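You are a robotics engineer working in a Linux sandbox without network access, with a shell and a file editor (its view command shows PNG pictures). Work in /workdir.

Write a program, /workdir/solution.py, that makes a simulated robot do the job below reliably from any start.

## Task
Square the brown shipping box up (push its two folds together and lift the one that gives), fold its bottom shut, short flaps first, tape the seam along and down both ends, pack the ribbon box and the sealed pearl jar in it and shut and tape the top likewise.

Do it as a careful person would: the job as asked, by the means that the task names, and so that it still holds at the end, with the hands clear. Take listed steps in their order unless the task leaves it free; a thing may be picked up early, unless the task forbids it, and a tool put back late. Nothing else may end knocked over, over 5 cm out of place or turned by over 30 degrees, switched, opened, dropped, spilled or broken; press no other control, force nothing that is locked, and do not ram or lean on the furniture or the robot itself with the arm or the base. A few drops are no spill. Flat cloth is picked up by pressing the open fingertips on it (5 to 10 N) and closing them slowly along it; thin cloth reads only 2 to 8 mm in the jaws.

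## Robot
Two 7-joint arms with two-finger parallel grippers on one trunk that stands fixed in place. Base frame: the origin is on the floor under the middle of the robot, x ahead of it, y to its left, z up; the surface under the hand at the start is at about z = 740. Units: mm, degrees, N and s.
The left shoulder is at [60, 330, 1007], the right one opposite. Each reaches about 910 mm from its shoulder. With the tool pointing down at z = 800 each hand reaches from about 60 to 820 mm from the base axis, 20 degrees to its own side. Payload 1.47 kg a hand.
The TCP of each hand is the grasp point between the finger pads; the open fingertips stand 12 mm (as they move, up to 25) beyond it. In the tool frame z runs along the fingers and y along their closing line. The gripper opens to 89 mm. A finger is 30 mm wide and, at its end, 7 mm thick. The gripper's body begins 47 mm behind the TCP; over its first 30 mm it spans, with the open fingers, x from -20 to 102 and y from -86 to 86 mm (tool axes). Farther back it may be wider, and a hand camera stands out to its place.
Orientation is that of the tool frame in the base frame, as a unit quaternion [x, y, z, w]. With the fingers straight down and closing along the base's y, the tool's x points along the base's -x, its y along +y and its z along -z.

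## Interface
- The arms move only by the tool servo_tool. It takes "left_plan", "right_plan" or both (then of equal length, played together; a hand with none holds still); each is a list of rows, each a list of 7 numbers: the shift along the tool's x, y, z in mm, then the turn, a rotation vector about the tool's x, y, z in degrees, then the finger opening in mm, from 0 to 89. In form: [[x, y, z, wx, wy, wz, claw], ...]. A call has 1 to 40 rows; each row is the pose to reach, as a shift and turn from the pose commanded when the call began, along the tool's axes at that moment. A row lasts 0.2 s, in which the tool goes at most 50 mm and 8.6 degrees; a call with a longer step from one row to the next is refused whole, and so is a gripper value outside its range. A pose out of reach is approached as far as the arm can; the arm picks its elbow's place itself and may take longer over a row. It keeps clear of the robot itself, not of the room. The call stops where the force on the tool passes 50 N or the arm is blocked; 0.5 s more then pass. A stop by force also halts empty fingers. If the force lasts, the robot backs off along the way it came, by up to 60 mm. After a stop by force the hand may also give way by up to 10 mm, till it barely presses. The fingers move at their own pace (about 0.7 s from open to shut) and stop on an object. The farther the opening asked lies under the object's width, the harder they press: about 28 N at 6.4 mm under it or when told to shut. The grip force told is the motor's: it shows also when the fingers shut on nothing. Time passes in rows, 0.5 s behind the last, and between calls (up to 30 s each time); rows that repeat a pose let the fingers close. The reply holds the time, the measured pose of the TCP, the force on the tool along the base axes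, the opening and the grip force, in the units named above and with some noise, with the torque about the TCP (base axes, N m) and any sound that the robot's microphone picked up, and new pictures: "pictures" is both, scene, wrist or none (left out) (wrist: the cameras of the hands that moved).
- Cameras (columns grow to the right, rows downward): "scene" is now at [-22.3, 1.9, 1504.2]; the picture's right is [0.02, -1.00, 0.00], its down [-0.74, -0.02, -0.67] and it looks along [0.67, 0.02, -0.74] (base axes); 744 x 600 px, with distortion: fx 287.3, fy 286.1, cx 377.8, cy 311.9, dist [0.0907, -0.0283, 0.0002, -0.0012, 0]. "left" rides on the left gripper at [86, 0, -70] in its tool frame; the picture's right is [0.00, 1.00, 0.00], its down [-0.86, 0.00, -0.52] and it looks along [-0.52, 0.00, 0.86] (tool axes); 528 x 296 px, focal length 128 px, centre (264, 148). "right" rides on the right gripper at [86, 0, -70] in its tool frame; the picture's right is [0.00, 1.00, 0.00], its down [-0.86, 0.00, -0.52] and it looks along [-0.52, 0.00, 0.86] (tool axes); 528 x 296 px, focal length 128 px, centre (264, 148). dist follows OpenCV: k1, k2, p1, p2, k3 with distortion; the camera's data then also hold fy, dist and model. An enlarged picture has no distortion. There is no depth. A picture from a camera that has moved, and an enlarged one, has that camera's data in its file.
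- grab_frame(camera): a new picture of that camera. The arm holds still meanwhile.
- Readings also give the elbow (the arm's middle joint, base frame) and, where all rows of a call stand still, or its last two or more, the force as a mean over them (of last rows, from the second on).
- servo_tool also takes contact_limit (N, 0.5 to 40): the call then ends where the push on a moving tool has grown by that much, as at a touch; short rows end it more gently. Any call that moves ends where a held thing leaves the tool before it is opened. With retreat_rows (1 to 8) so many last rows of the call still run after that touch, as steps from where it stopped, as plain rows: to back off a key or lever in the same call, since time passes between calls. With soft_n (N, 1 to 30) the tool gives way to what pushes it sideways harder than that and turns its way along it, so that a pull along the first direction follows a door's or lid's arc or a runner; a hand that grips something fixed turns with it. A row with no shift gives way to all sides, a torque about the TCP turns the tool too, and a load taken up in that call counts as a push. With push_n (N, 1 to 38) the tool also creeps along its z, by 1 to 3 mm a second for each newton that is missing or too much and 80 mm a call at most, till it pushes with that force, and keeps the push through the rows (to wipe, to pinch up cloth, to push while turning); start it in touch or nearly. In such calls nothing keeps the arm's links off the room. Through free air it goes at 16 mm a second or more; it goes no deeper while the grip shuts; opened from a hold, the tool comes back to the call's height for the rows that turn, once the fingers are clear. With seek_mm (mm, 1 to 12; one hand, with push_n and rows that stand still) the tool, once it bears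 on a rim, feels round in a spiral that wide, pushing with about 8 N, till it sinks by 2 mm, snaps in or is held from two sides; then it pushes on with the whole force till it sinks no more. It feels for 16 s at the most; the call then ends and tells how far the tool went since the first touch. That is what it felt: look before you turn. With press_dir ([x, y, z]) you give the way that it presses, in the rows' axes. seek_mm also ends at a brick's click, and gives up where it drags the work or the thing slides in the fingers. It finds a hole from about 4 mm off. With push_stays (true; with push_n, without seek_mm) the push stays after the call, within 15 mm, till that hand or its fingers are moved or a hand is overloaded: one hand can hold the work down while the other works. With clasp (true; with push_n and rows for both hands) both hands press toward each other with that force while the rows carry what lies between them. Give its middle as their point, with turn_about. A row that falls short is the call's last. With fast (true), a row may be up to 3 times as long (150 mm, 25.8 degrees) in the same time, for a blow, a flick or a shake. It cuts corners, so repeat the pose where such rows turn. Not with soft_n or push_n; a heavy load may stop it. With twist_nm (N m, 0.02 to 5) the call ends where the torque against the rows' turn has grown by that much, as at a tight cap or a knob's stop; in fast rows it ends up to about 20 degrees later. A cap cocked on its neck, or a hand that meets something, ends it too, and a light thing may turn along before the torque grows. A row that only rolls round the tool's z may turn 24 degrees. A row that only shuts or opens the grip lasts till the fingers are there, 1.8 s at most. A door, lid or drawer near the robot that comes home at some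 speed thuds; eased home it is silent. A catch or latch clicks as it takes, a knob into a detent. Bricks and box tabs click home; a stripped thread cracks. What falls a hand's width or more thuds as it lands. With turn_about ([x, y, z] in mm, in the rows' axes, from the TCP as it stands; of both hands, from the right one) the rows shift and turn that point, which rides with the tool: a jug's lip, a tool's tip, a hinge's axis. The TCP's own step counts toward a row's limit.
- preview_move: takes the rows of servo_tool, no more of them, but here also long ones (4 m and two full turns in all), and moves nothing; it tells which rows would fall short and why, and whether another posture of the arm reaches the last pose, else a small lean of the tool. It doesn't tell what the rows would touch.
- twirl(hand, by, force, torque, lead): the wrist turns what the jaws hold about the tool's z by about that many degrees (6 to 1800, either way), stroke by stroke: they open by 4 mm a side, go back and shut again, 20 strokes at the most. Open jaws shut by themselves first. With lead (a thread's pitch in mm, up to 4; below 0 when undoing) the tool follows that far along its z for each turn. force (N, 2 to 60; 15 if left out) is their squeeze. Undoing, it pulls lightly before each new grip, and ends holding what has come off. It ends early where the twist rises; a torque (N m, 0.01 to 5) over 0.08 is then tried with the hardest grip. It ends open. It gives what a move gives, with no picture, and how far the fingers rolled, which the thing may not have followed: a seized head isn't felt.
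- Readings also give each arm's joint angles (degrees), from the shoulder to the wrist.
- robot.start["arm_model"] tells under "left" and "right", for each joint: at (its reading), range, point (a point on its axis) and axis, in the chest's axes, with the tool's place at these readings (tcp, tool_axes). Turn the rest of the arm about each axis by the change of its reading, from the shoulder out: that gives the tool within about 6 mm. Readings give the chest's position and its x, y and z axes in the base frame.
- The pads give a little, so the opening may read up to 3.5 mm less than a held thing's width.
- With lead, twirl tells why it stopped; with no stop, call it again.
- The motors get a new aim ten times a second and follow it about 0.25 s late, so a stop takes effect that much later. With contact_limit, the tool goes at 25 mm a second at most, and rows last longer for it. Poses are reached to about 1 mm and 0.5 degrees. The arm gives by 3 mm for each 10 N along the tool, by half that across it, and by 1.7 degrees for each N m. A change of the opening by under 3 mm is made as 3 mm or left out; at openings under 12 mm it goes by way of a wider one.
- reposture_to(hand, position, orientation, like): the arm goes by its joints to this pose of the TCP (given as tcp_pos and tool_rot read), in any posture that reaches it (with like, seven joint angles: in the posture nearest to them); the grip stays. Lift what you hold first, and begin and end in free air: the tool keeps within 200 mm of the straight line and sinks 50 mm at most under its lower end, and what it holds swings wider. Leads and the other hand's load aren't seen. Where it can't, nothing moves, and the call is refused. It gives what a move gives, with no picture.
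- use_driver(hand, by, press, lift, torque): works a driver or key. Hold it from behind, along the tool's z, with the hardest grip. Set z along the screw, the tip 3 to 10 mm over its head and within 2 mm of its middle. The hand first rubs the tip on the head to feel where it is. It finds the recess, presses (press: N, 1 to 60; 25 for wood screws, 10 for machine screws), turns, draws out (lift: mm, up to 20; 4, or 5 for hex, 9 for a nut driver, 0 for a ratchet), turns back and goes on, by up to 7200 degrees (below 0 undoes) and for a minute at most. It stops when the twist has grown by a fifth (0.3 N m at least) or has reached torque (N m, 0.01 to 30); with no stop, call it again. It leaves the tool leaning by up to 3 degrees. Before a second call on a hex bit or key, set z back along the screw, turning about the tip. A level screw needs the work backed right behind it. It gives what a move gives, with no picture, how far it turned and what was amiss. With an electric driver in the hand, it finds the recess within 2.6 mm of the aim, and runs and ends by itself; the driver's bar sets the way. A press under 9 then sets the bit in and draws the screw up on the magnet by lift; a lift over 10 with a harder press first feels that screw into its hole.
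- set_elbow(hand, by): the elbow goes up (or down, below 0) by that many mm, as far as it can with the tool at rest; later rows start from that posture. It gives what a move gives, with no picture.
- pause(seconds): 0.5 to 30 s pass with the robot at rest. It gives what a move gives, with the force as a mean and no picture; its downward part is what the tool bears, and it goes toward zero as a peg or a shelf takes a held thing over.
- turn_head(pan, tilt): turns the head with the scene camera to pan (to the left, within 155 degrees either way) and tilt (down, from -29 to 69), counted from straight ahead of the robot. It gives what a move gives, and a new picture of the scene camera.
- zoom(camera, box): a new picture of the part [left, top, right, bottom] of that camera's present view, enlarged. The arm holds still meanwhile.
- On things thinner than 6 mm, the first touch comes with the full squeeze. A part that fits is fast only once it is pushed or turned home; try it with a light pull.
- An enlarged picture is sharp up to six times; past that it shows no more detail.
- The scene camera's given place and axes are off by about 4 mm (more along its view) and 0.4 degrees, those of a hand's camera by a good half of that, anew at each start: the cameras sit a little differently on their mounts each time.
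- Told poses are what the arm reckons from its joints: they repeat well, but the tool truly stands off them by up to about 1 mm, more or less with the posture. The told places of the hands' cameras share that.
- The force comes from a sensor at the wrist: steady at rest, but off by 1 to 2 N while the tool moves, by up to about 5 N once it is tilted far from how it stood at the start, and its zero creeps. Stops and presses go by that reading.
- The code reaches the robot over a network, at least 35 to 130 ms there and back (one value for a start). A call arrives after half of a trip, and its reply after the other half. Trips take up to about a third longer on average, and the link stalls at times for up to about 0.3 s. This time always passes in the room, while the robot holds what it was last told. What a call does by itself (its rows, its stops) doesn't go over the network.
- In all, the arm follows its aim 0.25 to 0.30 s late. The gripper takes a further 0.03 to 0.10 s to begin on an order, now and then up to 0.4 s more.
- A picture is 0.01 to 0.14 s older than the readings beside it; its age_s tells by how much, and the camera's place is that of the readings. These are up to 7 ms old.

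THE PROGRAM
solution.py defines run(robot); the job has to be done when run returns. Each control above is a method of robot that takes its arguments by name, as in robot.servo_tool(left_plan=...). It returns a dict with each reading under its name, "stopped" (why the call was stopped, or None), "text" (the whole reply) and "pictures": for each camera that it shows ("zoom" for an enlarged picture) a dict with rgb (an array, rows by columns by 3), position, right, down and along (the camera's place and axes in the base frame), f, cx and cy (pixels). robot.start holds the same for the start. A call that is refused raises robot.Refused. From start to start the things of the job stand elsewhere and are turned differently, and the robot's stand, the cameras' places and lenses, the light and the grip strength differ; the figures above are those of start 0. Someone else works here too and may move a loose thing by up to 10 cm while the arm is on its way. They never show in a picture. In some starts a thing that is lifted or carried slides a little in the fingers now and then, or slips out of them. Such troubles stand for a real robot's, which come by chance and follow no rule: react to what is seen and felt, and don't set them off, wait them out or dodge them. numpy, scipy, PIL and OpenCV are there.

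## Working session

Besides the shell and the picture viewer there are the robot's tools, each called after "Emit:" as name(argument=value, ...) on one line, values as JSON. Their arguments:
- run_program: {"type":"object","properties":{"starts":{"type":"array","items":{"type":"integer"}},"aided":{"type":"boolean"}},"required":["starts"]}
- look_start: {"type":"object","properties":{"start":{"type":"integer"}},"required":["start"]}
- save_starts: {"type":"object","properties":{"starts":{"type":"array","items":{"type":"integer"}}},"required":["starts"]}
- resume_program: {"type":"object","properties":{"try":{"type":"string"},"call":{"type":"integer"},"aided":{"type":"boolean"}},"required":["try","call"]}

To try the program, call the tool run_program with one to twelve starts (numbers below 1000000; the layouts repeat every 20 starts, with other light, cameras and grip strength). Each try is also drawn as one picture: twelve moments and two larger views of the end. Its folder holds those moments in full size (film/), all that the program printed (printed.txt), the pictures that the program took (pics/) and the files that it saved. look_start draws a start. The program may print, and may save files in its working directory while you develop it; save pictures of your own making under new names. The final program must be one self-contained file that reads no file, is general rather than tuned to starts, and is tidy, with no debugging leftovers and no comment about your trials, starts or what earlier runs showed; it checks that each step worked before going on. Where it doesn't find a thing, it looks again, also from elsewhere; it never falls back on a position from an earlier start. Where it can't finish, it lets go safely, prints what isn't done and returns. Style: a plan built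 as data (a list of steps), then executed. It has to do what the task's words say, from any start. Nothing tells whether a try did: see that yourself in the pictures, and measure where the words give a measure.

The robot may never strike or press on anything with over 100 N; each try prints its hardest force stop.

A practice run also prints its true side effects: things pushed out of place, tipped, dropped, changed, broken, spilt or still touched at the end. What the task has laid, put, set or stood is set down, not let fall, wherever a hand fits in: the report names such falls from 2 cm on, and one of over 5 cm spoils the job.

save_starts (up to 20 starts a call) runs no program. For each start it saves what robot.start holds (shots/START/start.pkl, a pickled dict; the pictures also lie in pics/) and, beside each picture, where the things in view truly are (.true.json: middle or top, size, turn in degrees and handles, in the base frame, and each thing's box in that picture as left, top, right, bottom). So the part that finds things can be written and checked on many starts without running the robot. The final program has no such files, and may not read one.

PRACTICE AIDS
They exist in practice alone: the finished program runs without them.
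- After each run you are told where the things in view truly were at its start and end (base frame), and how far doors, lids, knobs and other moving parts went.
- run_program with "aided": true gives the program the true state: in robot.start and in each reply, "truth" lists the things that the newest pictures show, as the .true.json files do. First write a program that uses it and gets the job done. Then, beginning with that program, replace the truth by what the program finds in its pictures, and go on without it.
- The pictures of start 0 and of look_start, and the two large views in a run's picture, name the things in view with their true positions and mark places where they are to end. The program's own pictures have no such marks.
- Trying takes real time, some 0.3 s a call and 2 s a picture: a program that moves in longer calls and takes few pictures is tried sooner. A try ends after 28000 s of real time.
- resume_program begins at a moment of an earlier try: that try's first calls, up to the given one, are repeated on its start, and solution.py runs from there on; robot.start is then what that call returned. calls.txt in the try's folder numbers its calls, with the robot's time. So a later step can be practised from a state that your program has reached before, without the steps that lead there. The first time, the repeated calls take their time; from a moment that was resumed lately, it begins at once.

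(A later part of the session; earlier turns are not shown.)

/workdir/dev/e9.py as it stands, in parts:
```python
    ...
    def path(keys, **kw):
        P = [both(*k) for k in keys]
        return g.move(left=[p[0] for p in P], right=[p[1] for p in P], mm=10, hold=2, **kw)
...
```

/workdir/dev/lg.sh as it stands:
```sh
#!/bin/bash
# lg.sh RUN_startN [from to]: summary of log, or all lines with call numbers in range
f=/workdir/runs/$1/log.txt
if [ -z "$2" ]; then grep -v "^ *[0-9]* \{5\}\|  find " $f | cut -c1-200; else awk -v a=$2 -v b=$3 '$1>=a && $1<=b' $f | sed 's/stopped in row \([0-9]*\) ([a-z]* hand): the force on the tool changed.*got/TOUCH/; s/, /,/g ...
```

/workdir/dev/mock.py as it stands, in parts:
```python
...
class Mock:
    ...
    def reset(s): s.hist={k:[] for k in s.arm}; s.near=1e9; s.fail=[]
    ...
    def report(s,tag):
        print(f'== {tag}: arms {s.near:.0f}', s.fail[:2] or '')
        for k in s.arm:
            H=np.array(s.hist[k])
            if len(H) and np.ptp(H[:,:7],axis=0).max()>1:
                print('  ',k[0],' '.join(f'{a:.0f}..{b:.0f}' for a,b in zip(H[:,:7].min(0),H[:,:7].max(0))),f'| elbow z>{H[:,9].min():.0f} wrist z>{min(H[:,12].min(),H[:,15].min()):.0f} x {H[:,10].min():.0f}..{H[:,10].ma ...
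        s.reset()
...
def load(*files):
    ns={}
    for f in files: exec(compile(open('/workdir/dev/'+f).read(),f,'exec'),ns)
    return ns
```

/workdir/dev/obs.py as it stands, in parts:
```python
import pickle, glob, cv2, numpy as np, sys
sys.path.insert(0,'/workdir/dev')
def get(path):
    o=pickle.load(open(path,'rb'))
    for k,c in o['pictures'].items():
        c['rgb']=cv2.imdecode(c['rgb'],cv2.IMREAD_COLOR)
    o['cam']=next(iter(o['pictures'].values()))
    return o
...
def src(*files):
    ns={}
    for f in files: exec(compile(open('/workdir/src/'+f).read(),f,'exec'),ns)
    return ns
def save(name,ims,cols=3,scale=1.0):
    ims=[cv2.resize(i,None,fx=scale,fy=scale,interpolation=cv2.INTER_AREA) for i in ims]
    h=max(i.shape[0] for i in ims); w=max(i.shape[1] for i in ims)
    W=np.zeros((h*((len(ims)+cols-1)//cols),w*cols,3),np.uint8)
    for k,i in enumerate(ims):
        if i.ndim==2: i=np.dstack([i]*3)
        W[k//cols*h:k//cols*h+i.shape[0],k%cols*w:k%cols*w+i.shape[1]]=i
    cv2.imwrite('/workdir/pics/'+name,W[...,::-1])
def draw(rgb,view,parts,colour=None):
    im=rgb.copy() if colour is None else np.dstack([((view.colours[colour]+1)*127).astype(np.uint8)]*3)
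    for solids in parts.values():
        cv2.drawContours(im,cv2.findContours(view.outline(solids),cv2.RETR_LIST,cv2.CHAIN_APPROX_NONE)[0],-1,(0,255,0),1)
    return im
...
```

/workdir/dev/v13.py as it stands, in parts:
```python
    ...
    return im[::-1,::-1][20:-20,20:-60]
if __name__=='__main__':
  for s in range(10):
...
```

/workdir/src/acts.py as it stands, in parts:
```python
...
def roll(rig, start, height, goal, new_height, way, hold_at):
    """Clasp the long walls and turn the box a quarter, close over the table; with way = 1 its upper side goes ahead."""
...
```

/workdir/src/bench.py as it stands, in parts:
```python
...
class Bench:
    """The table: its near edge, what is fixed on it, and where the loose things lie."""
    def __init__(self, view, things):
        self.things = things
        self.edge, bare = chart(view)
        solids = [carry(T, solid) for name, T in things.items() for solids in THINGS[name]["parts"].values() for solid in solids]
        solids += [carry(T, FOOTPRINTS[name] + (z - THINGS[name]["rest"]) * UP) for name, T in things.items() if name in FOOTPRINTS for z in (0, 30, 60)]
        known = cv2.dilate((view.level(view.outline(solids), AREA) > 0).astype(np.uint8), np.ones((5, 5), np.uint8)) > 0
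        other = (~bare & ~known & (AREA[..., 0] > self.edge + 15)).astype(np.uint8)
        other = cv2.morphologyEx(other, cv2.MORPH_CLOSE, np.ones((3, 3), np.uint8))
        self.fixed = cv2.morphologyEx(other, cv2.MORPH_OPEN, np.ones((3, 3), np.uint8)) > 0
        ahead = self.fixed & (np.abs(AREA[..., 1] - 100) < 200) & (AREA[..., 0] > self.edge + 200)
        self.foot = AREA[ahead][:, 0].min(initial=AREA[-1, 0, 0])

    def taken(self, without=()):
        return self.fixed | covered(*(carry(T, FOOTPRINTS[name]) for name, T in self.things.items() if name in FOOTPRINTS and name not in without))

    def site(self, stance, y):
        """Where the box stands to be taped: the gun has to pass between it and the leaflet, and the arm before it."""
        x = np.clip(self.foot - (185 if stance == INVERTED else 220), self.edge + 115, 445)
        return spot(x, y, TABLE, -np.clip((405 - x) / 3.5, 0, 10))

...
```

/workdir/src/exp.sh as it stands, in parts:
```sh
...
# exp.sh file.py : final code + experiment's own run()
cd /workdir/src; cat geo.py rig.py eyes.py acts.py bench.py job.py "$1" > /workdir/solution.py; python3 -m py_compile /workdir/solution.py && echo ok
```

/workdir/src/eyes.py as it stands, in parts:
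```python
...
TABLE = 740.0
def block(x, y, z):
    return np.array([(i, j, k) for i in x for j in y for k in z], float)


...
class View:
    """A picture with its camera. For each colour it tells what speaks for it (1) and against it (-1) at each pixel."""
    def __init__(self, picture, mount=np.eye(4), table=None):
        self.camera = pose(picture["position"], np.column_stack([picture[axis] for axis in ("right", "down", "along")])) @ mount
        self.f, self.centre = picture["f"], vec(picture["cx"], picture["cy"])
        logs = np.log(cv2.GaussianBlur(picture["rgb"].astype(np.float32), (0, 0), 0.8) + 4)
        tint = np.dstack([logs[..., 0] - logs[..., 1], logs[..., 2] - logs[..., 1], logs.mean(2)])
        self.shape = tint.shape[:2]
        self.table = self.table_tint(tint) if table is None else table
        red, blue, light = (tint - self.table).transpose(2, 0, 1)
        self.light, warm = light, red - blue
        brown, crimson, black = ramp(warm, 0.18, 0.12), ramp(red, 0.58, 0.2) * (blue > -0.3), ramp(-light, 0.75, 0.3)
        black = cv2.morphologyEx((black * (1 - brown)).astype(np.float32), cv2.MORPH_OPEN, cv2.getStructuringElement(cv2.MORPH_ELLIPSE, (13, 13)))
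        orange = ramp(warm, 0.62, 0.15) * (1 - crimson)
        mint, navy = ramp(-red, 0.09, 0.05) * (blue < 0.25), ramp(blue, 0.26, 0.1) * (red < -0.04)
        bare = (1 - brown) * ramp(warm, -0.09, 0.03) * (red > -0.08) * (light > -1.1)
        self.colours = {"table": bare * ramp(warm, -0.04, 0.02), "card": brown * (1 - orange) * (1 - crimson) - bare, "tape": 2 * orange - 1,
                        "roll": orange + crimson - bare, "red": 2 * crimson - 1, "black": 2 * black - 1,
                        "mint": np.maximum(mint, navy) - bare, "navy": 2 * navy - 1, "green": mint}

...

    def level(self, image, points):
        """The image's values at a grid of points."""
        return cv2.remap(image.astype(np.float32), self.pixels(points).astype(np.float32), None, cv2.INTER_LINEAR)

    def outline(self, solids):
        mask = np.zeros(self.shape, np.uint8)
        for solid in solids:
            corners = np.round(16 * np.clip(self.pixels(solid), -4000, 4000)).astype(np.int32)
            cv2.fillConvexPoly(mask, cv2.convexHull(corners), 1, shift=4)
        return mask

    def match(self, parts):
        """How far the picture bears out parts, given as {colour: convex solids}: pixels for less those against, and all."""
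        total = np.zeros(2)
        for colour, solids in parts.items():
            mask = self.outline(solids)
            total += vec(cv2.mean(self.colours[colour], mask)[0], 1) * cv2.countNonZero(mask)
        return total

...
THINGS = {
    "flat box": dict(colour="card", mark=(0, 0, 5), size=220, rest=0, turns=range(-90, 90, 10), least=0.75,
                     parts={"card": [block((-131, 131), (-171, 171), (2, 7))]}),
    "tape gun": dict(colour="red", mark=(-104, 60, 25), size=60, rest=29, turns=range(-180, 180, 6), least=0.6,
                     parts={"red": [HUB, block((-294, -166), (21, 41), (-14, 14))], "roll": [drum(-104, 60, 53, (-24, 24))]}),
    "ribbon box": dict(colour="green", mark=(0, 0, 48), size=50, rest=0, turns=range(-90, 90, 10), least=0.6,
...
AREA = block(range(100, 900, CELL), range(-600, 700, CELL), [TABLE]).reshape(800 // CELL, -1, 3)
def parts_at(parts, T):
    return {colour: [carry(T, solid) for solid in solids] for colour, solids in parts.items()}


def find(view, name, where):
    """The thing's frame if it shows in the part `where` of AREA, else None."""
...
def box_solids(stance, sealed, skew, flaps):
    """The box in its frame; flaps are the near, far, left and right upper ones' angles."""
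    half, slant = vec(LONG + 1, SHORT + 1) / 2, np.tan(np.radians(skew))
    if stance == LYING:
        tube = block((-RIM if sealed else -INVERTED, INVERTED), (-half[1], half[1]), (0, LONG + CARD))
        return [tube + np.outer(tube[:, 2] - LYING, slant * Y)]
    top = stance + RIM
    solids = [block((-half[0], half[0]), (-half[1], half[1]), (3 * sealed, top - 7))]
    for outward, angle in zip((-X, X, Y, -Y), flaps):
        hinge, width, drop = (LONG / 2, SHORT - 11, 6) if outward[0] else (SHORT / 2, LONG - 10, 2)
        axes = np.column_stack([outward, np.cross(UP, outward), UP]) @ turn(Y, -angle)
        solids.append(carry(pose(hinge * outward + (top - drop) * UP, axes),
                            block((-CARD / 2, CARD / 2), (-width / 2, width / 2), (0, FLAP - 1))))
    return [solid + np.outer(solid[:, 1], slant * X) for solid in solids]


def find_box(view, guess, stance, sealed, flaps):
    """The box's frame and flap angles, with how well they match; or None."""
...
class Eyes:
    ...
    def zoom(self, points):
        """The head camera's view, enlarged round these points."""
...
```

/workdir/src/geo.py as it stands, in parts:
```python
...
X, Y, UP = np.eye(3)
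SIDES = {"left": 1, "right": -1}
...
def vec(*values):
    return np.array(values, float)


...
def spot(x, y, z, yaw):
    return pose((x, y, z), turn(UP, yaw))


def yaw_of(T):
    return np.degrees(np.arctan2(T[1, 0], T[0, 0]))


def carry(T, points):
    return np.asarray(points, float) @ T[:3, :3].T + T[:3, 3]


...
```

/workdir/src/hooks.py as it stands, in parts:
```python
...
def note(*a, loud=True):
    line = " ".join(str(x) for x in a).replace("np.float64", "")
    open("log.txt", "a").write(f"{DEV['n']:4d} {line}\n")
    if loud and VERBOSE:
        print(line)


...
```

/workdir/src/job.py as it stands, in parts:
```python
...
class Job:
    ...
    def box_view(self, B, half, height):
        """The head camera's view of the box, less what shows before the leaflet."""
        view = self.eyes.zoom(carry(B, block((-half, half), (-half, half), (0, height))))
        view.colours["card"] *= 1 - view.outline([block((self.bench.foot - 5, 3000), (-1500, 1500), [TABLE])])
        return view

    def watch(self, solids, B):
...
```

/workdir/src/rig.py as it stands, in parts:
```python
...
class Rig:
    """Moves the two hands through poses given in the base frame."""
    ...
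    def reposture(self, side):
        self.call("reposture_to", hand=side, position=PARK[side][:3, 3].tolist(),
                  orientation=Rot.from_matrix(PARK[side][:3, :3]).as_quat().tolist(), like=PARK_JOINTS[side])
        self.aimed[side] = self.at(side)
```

```bash
cd /workdir; cat > dev/m1.py <<'EOF'
import sys; sys.path.insert(0,'/workdir/dev')
from mock import *
from obs import src
old=load('base.py','kin.py')
ns=src('geo.py','rig.py','eyes.py','acts.py','bench.py','job.py'); globals().update(ns)
def fresh():
    m=Mock(old); rig=Rig(m)
    for s in SIDES: rig.reposture(s)
    m.reset(); return m,rig
if __name__=='__main__':
    m,rig=fresh(); print({k:(a.lo.round().tolist(),a.hi.round().tolist()) for k,a in m.arm.items()})
    for (x,y,yaw),goal in (((374,-47,-12),(445,60,0)),((377,17,-12),(445,80,0)),((358,27,-5),(400,80,-1.4)),((430,29,-2),(445,60,0)),((486,45,7),(445,100,0))):
        m,rig=fresh()
        try: roll(rig,spot(x,y,740,yaw),104,spot(*goal[:2],740,goal[2]),131,1,vec(-15,0,15))
        except Failed as e: pass
        m.report(str((x,y,yaw)))
EOF
python3 dev/m1.py; grep -c . runs/046_start3/calls.txt; sed -n 40,42p runs/046_start3/calls.txt; dev/lg.sh 046_start3 39 41;  dev/lg.sh 046_start1 39 50
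```

```text
{'left': ([-175.0, -116.0, -175.0, -3.0, -175.0, -95.0, -175.0], [175.0, 118.0, 175.0, 181.0, 175.0, 178.0, 175.0]), 'right': ([-175.0, -116.0, -175.0, -3.0, -175.0, -95.0, -175.0], [175.0, 118.0, 175.0, 181.0, 175.0, 178.0, 175.0])}
== (374, -47, -12): arms 434 [('right', [326.0, -209.0, 1014.0]), ('right', [321.0, -199.0, 1004.0])]
   l -1..59 -43..0 -44..-8 121..158 2..110 48..88 -115..-11 | elbow z>1257 wrist z>917 x 257..316
   r 1..13 -77..-34 -19..-2 123..177 4..35 45..87 -27..-2 | elbow z>1119 wrist z>1105 x 143..283
== (377, 17, -12): arms 313 [('right', [329.0, -151.0, 1014.0]), ('right', [324.0, -135.0, 1004.0])]
   l -1..57 -41..0 -57..-8 120..159 1..96 57..88 -115..-12 | elbow z>1258 wrist z>917 x 260..318
   r 1..129 -83..-34 -112..-1 123..180 -3..45 -68..87 -50..-1 | elbow z>1024 wrist z>917 x 142..283
== (358, 27, -5): arms 313 [('right', [324.0, -130.0, 1004.0]), ('right', [324.0, -130.0, 1004.0])]
   l -1..78 -54..-31 -73..-8 121..171 1..99 35..87 -123..-11 | elbow z>1214 wrist z>917 x 214..288
   r 1..117 -95..-34 -104..-1 124..181 4..53 -56..86 -72..-2 | elbow z>967 wrist z>917 x 156..283
== (430, 29, -2): arms 313 
   l -1..67 -42..-1 -66..-8 121..159 2..106 45..87 -116..-11 | elbow z>1256 wrist z>917 x 256..314
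   r 1..78 -46..-1 -62..-1 123..163 4..126 25..86 -120..-2 | elbow z>1246 wrist z>917 x 238..300
== (486, 45, 7): arms 313 
   l -2..75 -41..4 -73..-8 121..158 1..117 34..86 -115..-10 | elbow z>1259 wrist z>917 x 260..327
   r 2..42 -33..14 -32..-2 121..144 5..111 48..86 -109..-3 | elbow z>1280 wrist z>917 x 296..392
51
40 93.5 s zoom
41 94.4 s servo_tool
42 95.5 s servo_tool
 39 approach:168 l[392,176,1003] F[-1.1,-0.8,0.5] w0 r[327,-140,1008] F[0.3,0.7,-0.6] w0 
 40 zoom scene ['box_view:986','zoom:438'] 
 41 roll:535 l[391,173,975] F[-1.1,-1.0,0.3] w0 r[328,-138,999] F[0.9,0.8,0.0] w0 
 41 !! FAILED the left hand fell short of its place [('turn_box',1065),('roll',535),('go',163)]
 39 approach:168 l[351,187,1004] F[-1.8,0.9,3.0] w0 r[325,-130,1003] F[0.0,-0.3,-0.2] w0 
 40 zoom scene ['box_view:986','zoom:438'] 
 41 roll:535 l[350,168,864] F[-1.6,0.8,3.2] w0 r[327,-110,864] F[0.2,-0.7,-0.5] w0 
 42 roll:537 l[347,132,865] F[-1.7,1.0,2.9] w0 r[330,-75,864] F[-0.1,-0.4,-0.3] w0 
 43 roll:539 l[346,128,864] F[-1.9,1.0,3.1] w0 r[330,-70,864] F[-0.1,-0.5,-0.2] w0 
 44 roll:539 l[347,127,865] F[-0.9,5.2,2.7] w0 r[330,-68,864] F[-0.2,-4.4,0.8] w0 
 45 roll:544 l[422,177,900] F[-0.7,2.2,2.3] w0 r[418,-17,899] F[-0.6,-2.4,-0.6] w0 
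 46 roll:545 l[422,177,892] F[-1.2,1.3,2.4] w0 r[418,-17,892] F[-0.5,-1.5,-0.8] w0 TOUCH 
 47 roll:547 l[423,206,893] F[-1.3,0.0,2.8] w0 r[417,-46,893] F[0.0,0.1,-0.3] w0 
 48 roll:548 l[382,399,1131] F[-0.1,0.2,-0.1] w0 r[379,-329,1131] F[0.2,0.4,0.2] w0 
 49 reposture_to ['park:189','reposture:193'] 
 50 reposture_to ['park:189','reposture:193'] 
```

```bash
cd /workdir; cat > dev/rv.py <<'EOF'
"""Load a run's pictures as Views."""
import sys, glob, json, pickle, cv2, numpy as np
sys.path.insert(0,'/workdir/dev')
from obs import src, save, draw, crop
ns=src('geo.py','rig.py','eyes.py','acts.py','bench.py','job.py'); globals().update({k:v for k,v in ns.items() if not k.startswith('__')})
def state(run,k=-1):
    return pickle.load(open(sorted(glob.glob(f'/workdir/runs/{run}/state_*.pkl'))[k],'rb'))[2]
def pics(run,cam='zoom'): return sorted(glob.glob(f'/workdir/runs/{run}/pics/*_{cam}.png'))
def load(f,st):
    p=json.load(open(f[:-4]+'.json')); p['rgb']=cv2.imread(f)[...,::-1].copy()
    cam='scene' if 'zoom' in f or 'scene' in f else f.split('_')[-1][:-4]
    return p['rgb'],View(p,st[2]['mount'] if cam=='scene' else np.eye(4),st[2]['tables'].get(cam))
EOF
cat > /tmp/a.py <<'EOF'
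from rv import *
run='046_start1'; st=state(run); P=pics(run); print(len(P),P[-4:], json.load(open(P[-1][:-4]+'.json')).keys())
ims=[]
for f in P[-2:]:
    rgb,v=load(f,st); v.colours["card"] *= 1 - v.outline([block((580, 3000), (-1500, 1500), [TABLE])])
    parts=parts_at({'card':box_solids(131,False,2,[0]*4)},spot(397.5,79.5,740,2))
    ims+= [draw(rgb,v,parts),draw(rgb,v,parts,'card')]
    o=v.outline(parts['card']); rim=cv2.dilate(o,np.ones((15,15),np.uint8))-o; i,u=v.colours['card'][o>0],v.colours['card'][rim>0]
    print((i>.5).mean(),(i<-.5).mean(),(u>.5).mean(), find_box(v,spot(400,80,740,-1.4),131,False,np.zeros(4)))
save('a.png',ims,2,0.6)
EOF
cd dev; python3 /tmp/a.py 2>&1 || PYTHONPATH=. python3 /tmp/a.py
```

```text
Traceback (most recent call last):
  File "/tmp/a.py", line 1, in <module>
    from rv import *
ModuleNotFoundError: No module named 'rv'Traceback (most recent call last):
  File "/tmp/a.py", line 1, in <module>
    from rv import *
  File "/workdir/dev/rv.py", line 2, in <module>
    import sys, glob, json, pickle, cv2, numpy as np
ModuleNotFoundError: No module named 'cv2'
```

```bash
cd /workdir; cat > dev/py <<'EOF'
#!/bin/bash
PYTHONPATH=$PYTHONPATH:/workdir/dev exec python3 "$@"
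EOF
chmod +x dev/py; dev/py /tmp/a.py
```

```text
15 ['/workdir/runs/046_start1/pics/067_zoom.png', '/workdir/runs/046_start1/pics/068_zoom.png', '/workdir/runs/046_start1/pics/069_zoom.png', '/workdir/runs/046_start1/pics/070_zoom.png'] dict_keys(['position', 'right', 'down', 'along', 'f', 'cx', 'cy', 'age_s'])
0.5829330204993881 0.0773050434360494 0.0031114463511220064 None
0.5670282903687166 0.08731293822164858 0.0005354274495805819 None
```

View /workdir/pics/a.png

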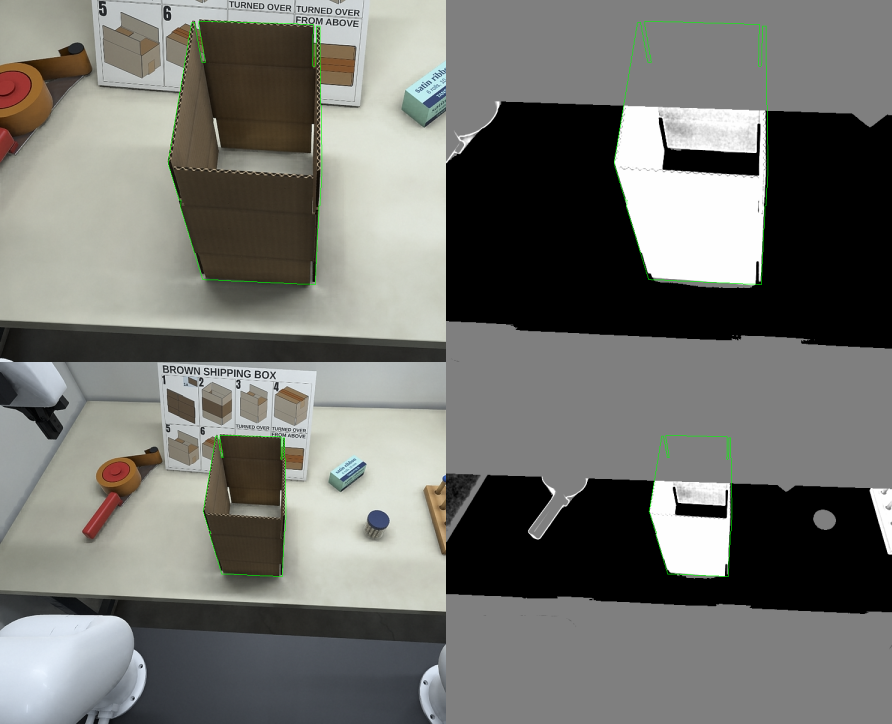

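```bash
cd /workdir; python3 - <<'EOF'
p='src/eyes.py'; s=open(p).read()
s=s.replace('''"tape": 2 * orange - 1,
                        "roll": orange + crimson - bare, "red": 2 * crimson - 1, "black": 2 * black - 1,''','''"brown": 2 * brown - 1,
                        "tape": 2 * orange - 1, "roll": orange + crimson - bare, "red": 2 * crimson - 1, "black": 2 * black - 1,''')
s=s.replace('''    def level(self, image, points):''','''    def rays(self):
        """A far point on the line of sight of each pixel."""
        grid = np.dstack(np.indices(self.shape)[::-1])
        return carry(self.camera, 1000 * np.dstack([(grid - self.centre) / self.f, np.ones(self.shape)]))

    def level(self, image, points):''')
s=s.replace('''    solids = [block((-half[0], half[0]), (-half[1], half[1]), (3 * sealed, top - 7))]
''','''    rim = block((-1, 1), (-1, 1), [0])[[0, 1, 3, 2]] * vec(*half, 0)
    solids = [np.vstack([rim[[k - 1, k]] + z * UP for z in (3 * sealed, top - 7)]) for k in range(4)] + [rim + 3 * UP] * sealed
''')
open(p,'w').write(s)
p='src/bench.py'; s=open(p).read()
s=s.replace('''        self.foot = AREA[ahead][:, 0].min(initial=AREA[-1, 0, 0])
''','''        self.foot = AREA[ahead][:, 0].min(initial=AREA[-1, 0, 0])
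        self.view, self.printed = view, cv2.dilate((view.colours["brown"] > -0.5).astype(np.uint8), np.ones((5, 5), np.uint8))

    def unprinted(self, view):
        """A later view of the head camera, in which the boxes printed on the leaflet do not count as card."""
        behind = view.outline([block((self.foot - 5, 3000), (-1500, 1500), [TABLE])]) > 0
        view.colours["card"][behind] = (view.colours["brown"] * self.view.level(1 - self.printed, view.rays()))[behind]
        return view
''')
open(p,'w').write(s)
p='src/job.py'; s=open(p).read()
s=s.replace('''        """The head camera's view of the box, less what shows before the leaflet."""
        view = self.eyes.zoom(carry(B, block((-half, half), (-half, half), (0, height))))
        view.colours["card"] *= 1 - view.outline([block((self.bench.foot - 5, 3000), (-1500, 1500), [TABLE])])
        return view
''','''        return self.bench.unprinted(self.eyes.zoom(carry(B, block((-half, half), (-half, half), (0, height)))))
''')
open(p,'w').write(s)
EOF
cat > /tmp/a.py <<'EOF'
from rv import *
import re
ims=[]
for run in ('046_start1','046_start2','046_start4'):
    st=state(run); P=pics(run); L=[l for l in open(f'/workdir/runs/{run}/log.txt')]
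    Z=[int(l.split()[0]) for l in L if ' zoom scene' in l]; assert len(Z)==len(P),(len(Z),len(P))
    n=[int(l.split()[0]) for l in L if 'layout' in l][-1]
    rgb,w=load(P[Z.index(n)],st); bench=Bench(w,{k:find(w,k,AREA[...,0]>200) for k in THINGS})
    seen=set()
    for l in L:
        m=re.match(r' *(\d+)   box (\S+) (.*) true (\[.*\]|None) (\S+)',l)
        if not m or int(m[1]) not in (37,48,51,62,73,166,181,196,206,245,254,264,359) or m[1] in seen: continue
        n=int(m[1]); seen.add(m[1])
        rgb,v=load(P[Z.index(n)],st); bench.unprinted(v)
        sealed=n>170; T=eval(m[4]) or (445,96)
        stances={37:(104,131),48:(104,131),51:(104,131),181:(104,131),196:(104,64)}.get(n,(64,) if n>196 else (131,))
        flaps={62:(90,90,0,0),73:(90,90,48,48),166:(90,90,90,90),206:(0,0,-57,-57),245:(90,90,-57,-57),254:(90,90,5,5),264:(90,90,48,48),359:(90,)*4}.get(n,(0,)*4)
        print(run,n,m[4],m[5],l.split(m[5])[-1].strip())
        for s in stances:
            r=find_box(v,spot(T[0]+10,T[1]-10,740,0),s,sealed,vec(*flaps))
            print('     ',s,r and (round(r[0]),r[1][:2,3].round(1).tolist(),round(yaw_of(r[1]),1),round(r[2],1),r[3].round().tolist()))
            if r and n in (51,181,196,62) and s!=104-(n==181)*1000 and len(ims)<6: ims.append(draw(rgb,v,parts_at({'card':box_solids(s,sealed,r[2],r[3])},r[1]),'card'))
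save('a.png',ims,3,0.45)
EOF
dev/py /tmp/a.py | sed 's/np.float64//g'
```

```text
046_start1 37 [359.0, 28.0, 841.5] -95.0 lw=78
      104 (90102, [357.6, 27.1], (-4.6), (10.6), [-19.0, -0.0, 0.0, 2.0])
      131 None
046_start1 51 [397.5, 79.5, 928.0] -178.0 
      104 None
      131 (72753, [398.3, 79.3], (1.5), (3.5), [-1.0, 2.0, 1.0, 3.0])
046_start2 48 [384.0, -48.0, 841.5] -102.0 lw=78
      104 (79925, [373.3, -46.6], (-12.1), (10.1), [-0.0, -0.0, -0.0, 0.0])
      131 None
046_start4 37 [455.0, 42.5, 841.5] -83.0 lw=78
      104 (94974, [485.2, 45.4], (7.1), (11.1), [0.0, 0.0, -0.0, -0.0])
      131 (90268, [457.0, 55.7], (10.5), (4.0), [21.0, 12.0, -0.0, 9.0])
046_start4 51 [443.0, 99.5, 871.0] -178.0 lw=88
      104 (90752, [472.1, 106.2], (2.0), (3.5), [0.0, -0.0, -0.0, -0.0])
      131 (95629, [442.2, 98.9], (2.1), (2.1), [13.0, 1.0, 1.0, 0.0])
046_start4 62 [443.0, 99.5, 871.0] -179.0 lbf=105 lw=87 rbf=105
      131 (88787, [441.4, 99.0], (1.4), (3.7), [91.0, 117.0, 1.0, 1.0])
046_start4 73 [444.0, 99.5, 871.0] -179.0 bbf=44 fbf=45 lbf=94 lw=87 rbf=93
      131 (84454, [441.7, 98.4], (1.9), (3.3), [91.0, 99.0, 46.0, 46.0])
046_start4 166 [446.0, 101.5, 871.0] -178.0 bbf=90 fbf=90 lbf=92 lw=87 rbf=90
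      131 (63476, [444.4, 100.7], (1.8), (3.7), [90.0, 108.0, 90.0, 90.0])
046_start4 181 None -90.0 fbf=90 lbf=90 lw=87
      104 (64166, [440.8, 95.2], (-0.1), (2.3), [-0.0, 1.0, 7.0, 2.0])
      131 (62310, [480.4, 93.3], (-0.6), (-0.5), [-11.0, 45.0, 10.0, -2.0])
046_start4 196 [447.0, 97.0, 859.0] -2.0 
      104 (74742, [401.3, 95.1], (-1.6), (-1.6), [0.0, 0.0, 0.0, -0.0])
      64 (76406, [444.8, 96.1], (-1.3), (-2.0), [0.0, 3.0, 2.0, -0.0])
046_start4 206 [446.5, 103.0, 859.0] -2.0 btf=-56 ftf=-58
      64 (105884, [444.6, 102.0], (-2.0), (-1.7), [0.0, 3.0, -57.0, -55.0])
046_start4 245 [445.5, 103.0, 859.0] -1.0 btf=-56 ftf=-58 ltf=90 rtf=89
      64 (89532, [442.5, 102.7], (-1.3), (-1.6), [90.0, 110.0, -56.0, -56.0])
046_start4 254 [445.5, 104.0, 859.0] -1.0 btf=6 ftf=7 ltf=90 rtf=89
      64 (58317, [441.1, 103.2], (-1.0), (-1.4), [90.0, 94.0, 8.0, 6.0])
046_start4 264 [445.0, 104.0, 859.0] -1.0 btf=34 ftf=35 ltf=90 rtf=89
      64 (57647, [441.6, 102.4], (-0.7), (-1.0), [91.0, 112.0, 36.0, 35.0])
046_start4 359 [447.0, 105.0, 859.0] -1.0 btf=90 ftf=90 ltf=90 rtf=90
      64 (43242, [443.3, 103.9], (-1.0), (-0.9), [90.0, 90.0, 94.0, 90.0])
```

```bash
cd /workdir; cat >> dev/rv.py <<'EOF'
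def at_call(run,n):
    """Path of the picture taken at call n (or the last before)."""
    L=[l for l in open(f'/workdir/runs/{run}/log.txt') if ' zoom scene' in l or ' grab_frame' in l or ' zoom left' in l or ' zoom right' in l]
    P=[p for p in sorted(glob.glob(f'/workdir/runs/{run}/pics/*.png')) if not p.endswith('_scene.png') and not p.split('/')[-1].startswith('000_')]
    assert len(L)==len(P),(len(L),len(P))
    return [p for l,p in zip(L,P) if int(l.split()[0])<=n][-1]
EOF
cat > /tmp/a.py <<'EOF'
from rv import *
ims=[]
for run,ns_ in (('044_start0',(160,175,190)),('046_start4',(166,181,359))):
    st=state(run)
    for n in ns_:
        rgb,v=load(at_call(run,n),st); h,w=rgb.shape[:2]; ims.append(rgb[40:h-40,150:w-150])
save('a.png',ims,3,0.8)
EOF
dev/py /tmp/a.py; dev/lg.sh 046_start4 128 156 | cut -c1-110 | sed 's/ r\[.*w6[0-9]//'; dev/lg.sh 046_start4 338 349 | sed 's/ r\[.*w6[0-9]//'
```

```text
 128 press_seam:741 
 129 press_seam:747 
 130 press_seam:747 l[657,105,1081] F[1.7,-0.3,5.1] w22 
 131 press_seam:747 
 132 press_seam:747 
 133 press_seam:747 l[657,105,1081] F[1.8,0.1,5.2] w22 
 134 round_edge:781 l[660,105,1081] F[1.1,0.1,5.0] w22 heard: rip
 135 round_edge:781 l[662,105,1081] F[1.0,-0.3,5.2] w22 
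 136 round_edge:781 l[666,104,1080] F[1.0,-0.5,5.3] w22 
 137 round_edge:781 l[669,105,1080] F[1.2,-1.3,4.9] w22 
 138 round_edge:781 l[672,105,1080] F[1.1,-1.4,5.2] w22 
 139 round_edge:781 l[676,106,1080] F[5.7,-1.5,4.5] w22 
 140 round_edge:781 l[678,106,1077] F[3.5,-0.7,-0.5] w22 
 141 round_edge:781 l[678,106,1077] F[7.0,-0.8,4.3] w22 
 142 round_edge:781 l[680,106,1071] F[5.4,-0.7,-1.5] w22 heard: rip
 143 round_edge:781 l[679,106,1067] F[6.5,-1.3,-2.0] w22 
 144 round_edge:781 l[678,105,1065] F[6.6,-0.6,-1.9] w22 
 145 tape_seam:812 l[678,105,1065] F[6.8,-0.8,-1.7] w22 
 146 settle:769 l[676,106,1065] F[7.7,-0.7,-1.9] w22 
 147 tape_seam:812 l[676,105,1032] F[7.6,-0.9,-2.1] w22 heard: rip,rip
 148 tape_seam:814 l[676,105,1007] F[7.0,-0.5,-2.1] w22 
 149 tape_seam:816 l[665,105,1017] F[5.8,-0.9,-2.7] w22 
 150 tape_seam:816 l[656,104,1026] F[7.1,-0.8,-0.8] w22 heard: snap
 151 tape_seam:819 l[671,104,1030] F[1.8,-0.8,-2.6] w22 
 152 tape_seam:821 l[628,104,1162] F[2.0,-0.6,-2.5] w22 
 153 release_seam:751 r[386,97,990] F[0.4,0.1,-0.2] w80 
 154 release_seam:752 r[392,-73,1010] F[0.4,0.4,-0.4] w80 
 155 tape_seam:823 l[484,100,1176] F[2.2,-0.7,-2.7] w22 
 156 grab_frame left ['check_grip:676','wrist:445'] 
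 156 slip [-4.2,1.5,-1.7,0.5] seen [-1.2,2.6,-3.3]
 338 round_edge:781 l[681,102,996] F[7.3,-1.0,-2.4] w22 
 339 tape_seam:812 l[681,102,996] F[7.2,-1.1,-2.4] w22 
 340 settle:769 l[680,102,995] F[7.7,-1.3,-2.7] w22 
 341 tape_seam:812 l[679,101,963] F[7.9,-0.9,-2.1] w22 heard: rip,rip
 342 tape_seam:814 l[679,102,938] F[7.2,-1.2,-1.8] w22 heard: snap,rip
 343 tape_seam:816 l[668,102,948] F[4.8,-0.9,-2.8] w22 
 344 tape_seam:819 l[674,100,962] F[1.6,-1.0,-2.9] w22 
 345 tape_seam:821 l[629,100,1095] F[1.9,-1.0,-2.7] w22 heard: snap
 346 release_seam:751 r[387,103,922] F[0.1,-0.1,-0.4] w80 
 347 release_seam:752 r[384,-67,943] F[0.3,0.0,-0.4] w80 
 348 tape_seam:823 l[487,103,1110] F[2.0,-1.0,-2.6] w22 
 349 grab_frame left ['check_grip:676','wrist:445'] 
 349 slip [-2.6,2.0,-0.3,0.4] seen [-1.0,2.8,-4.1]
```

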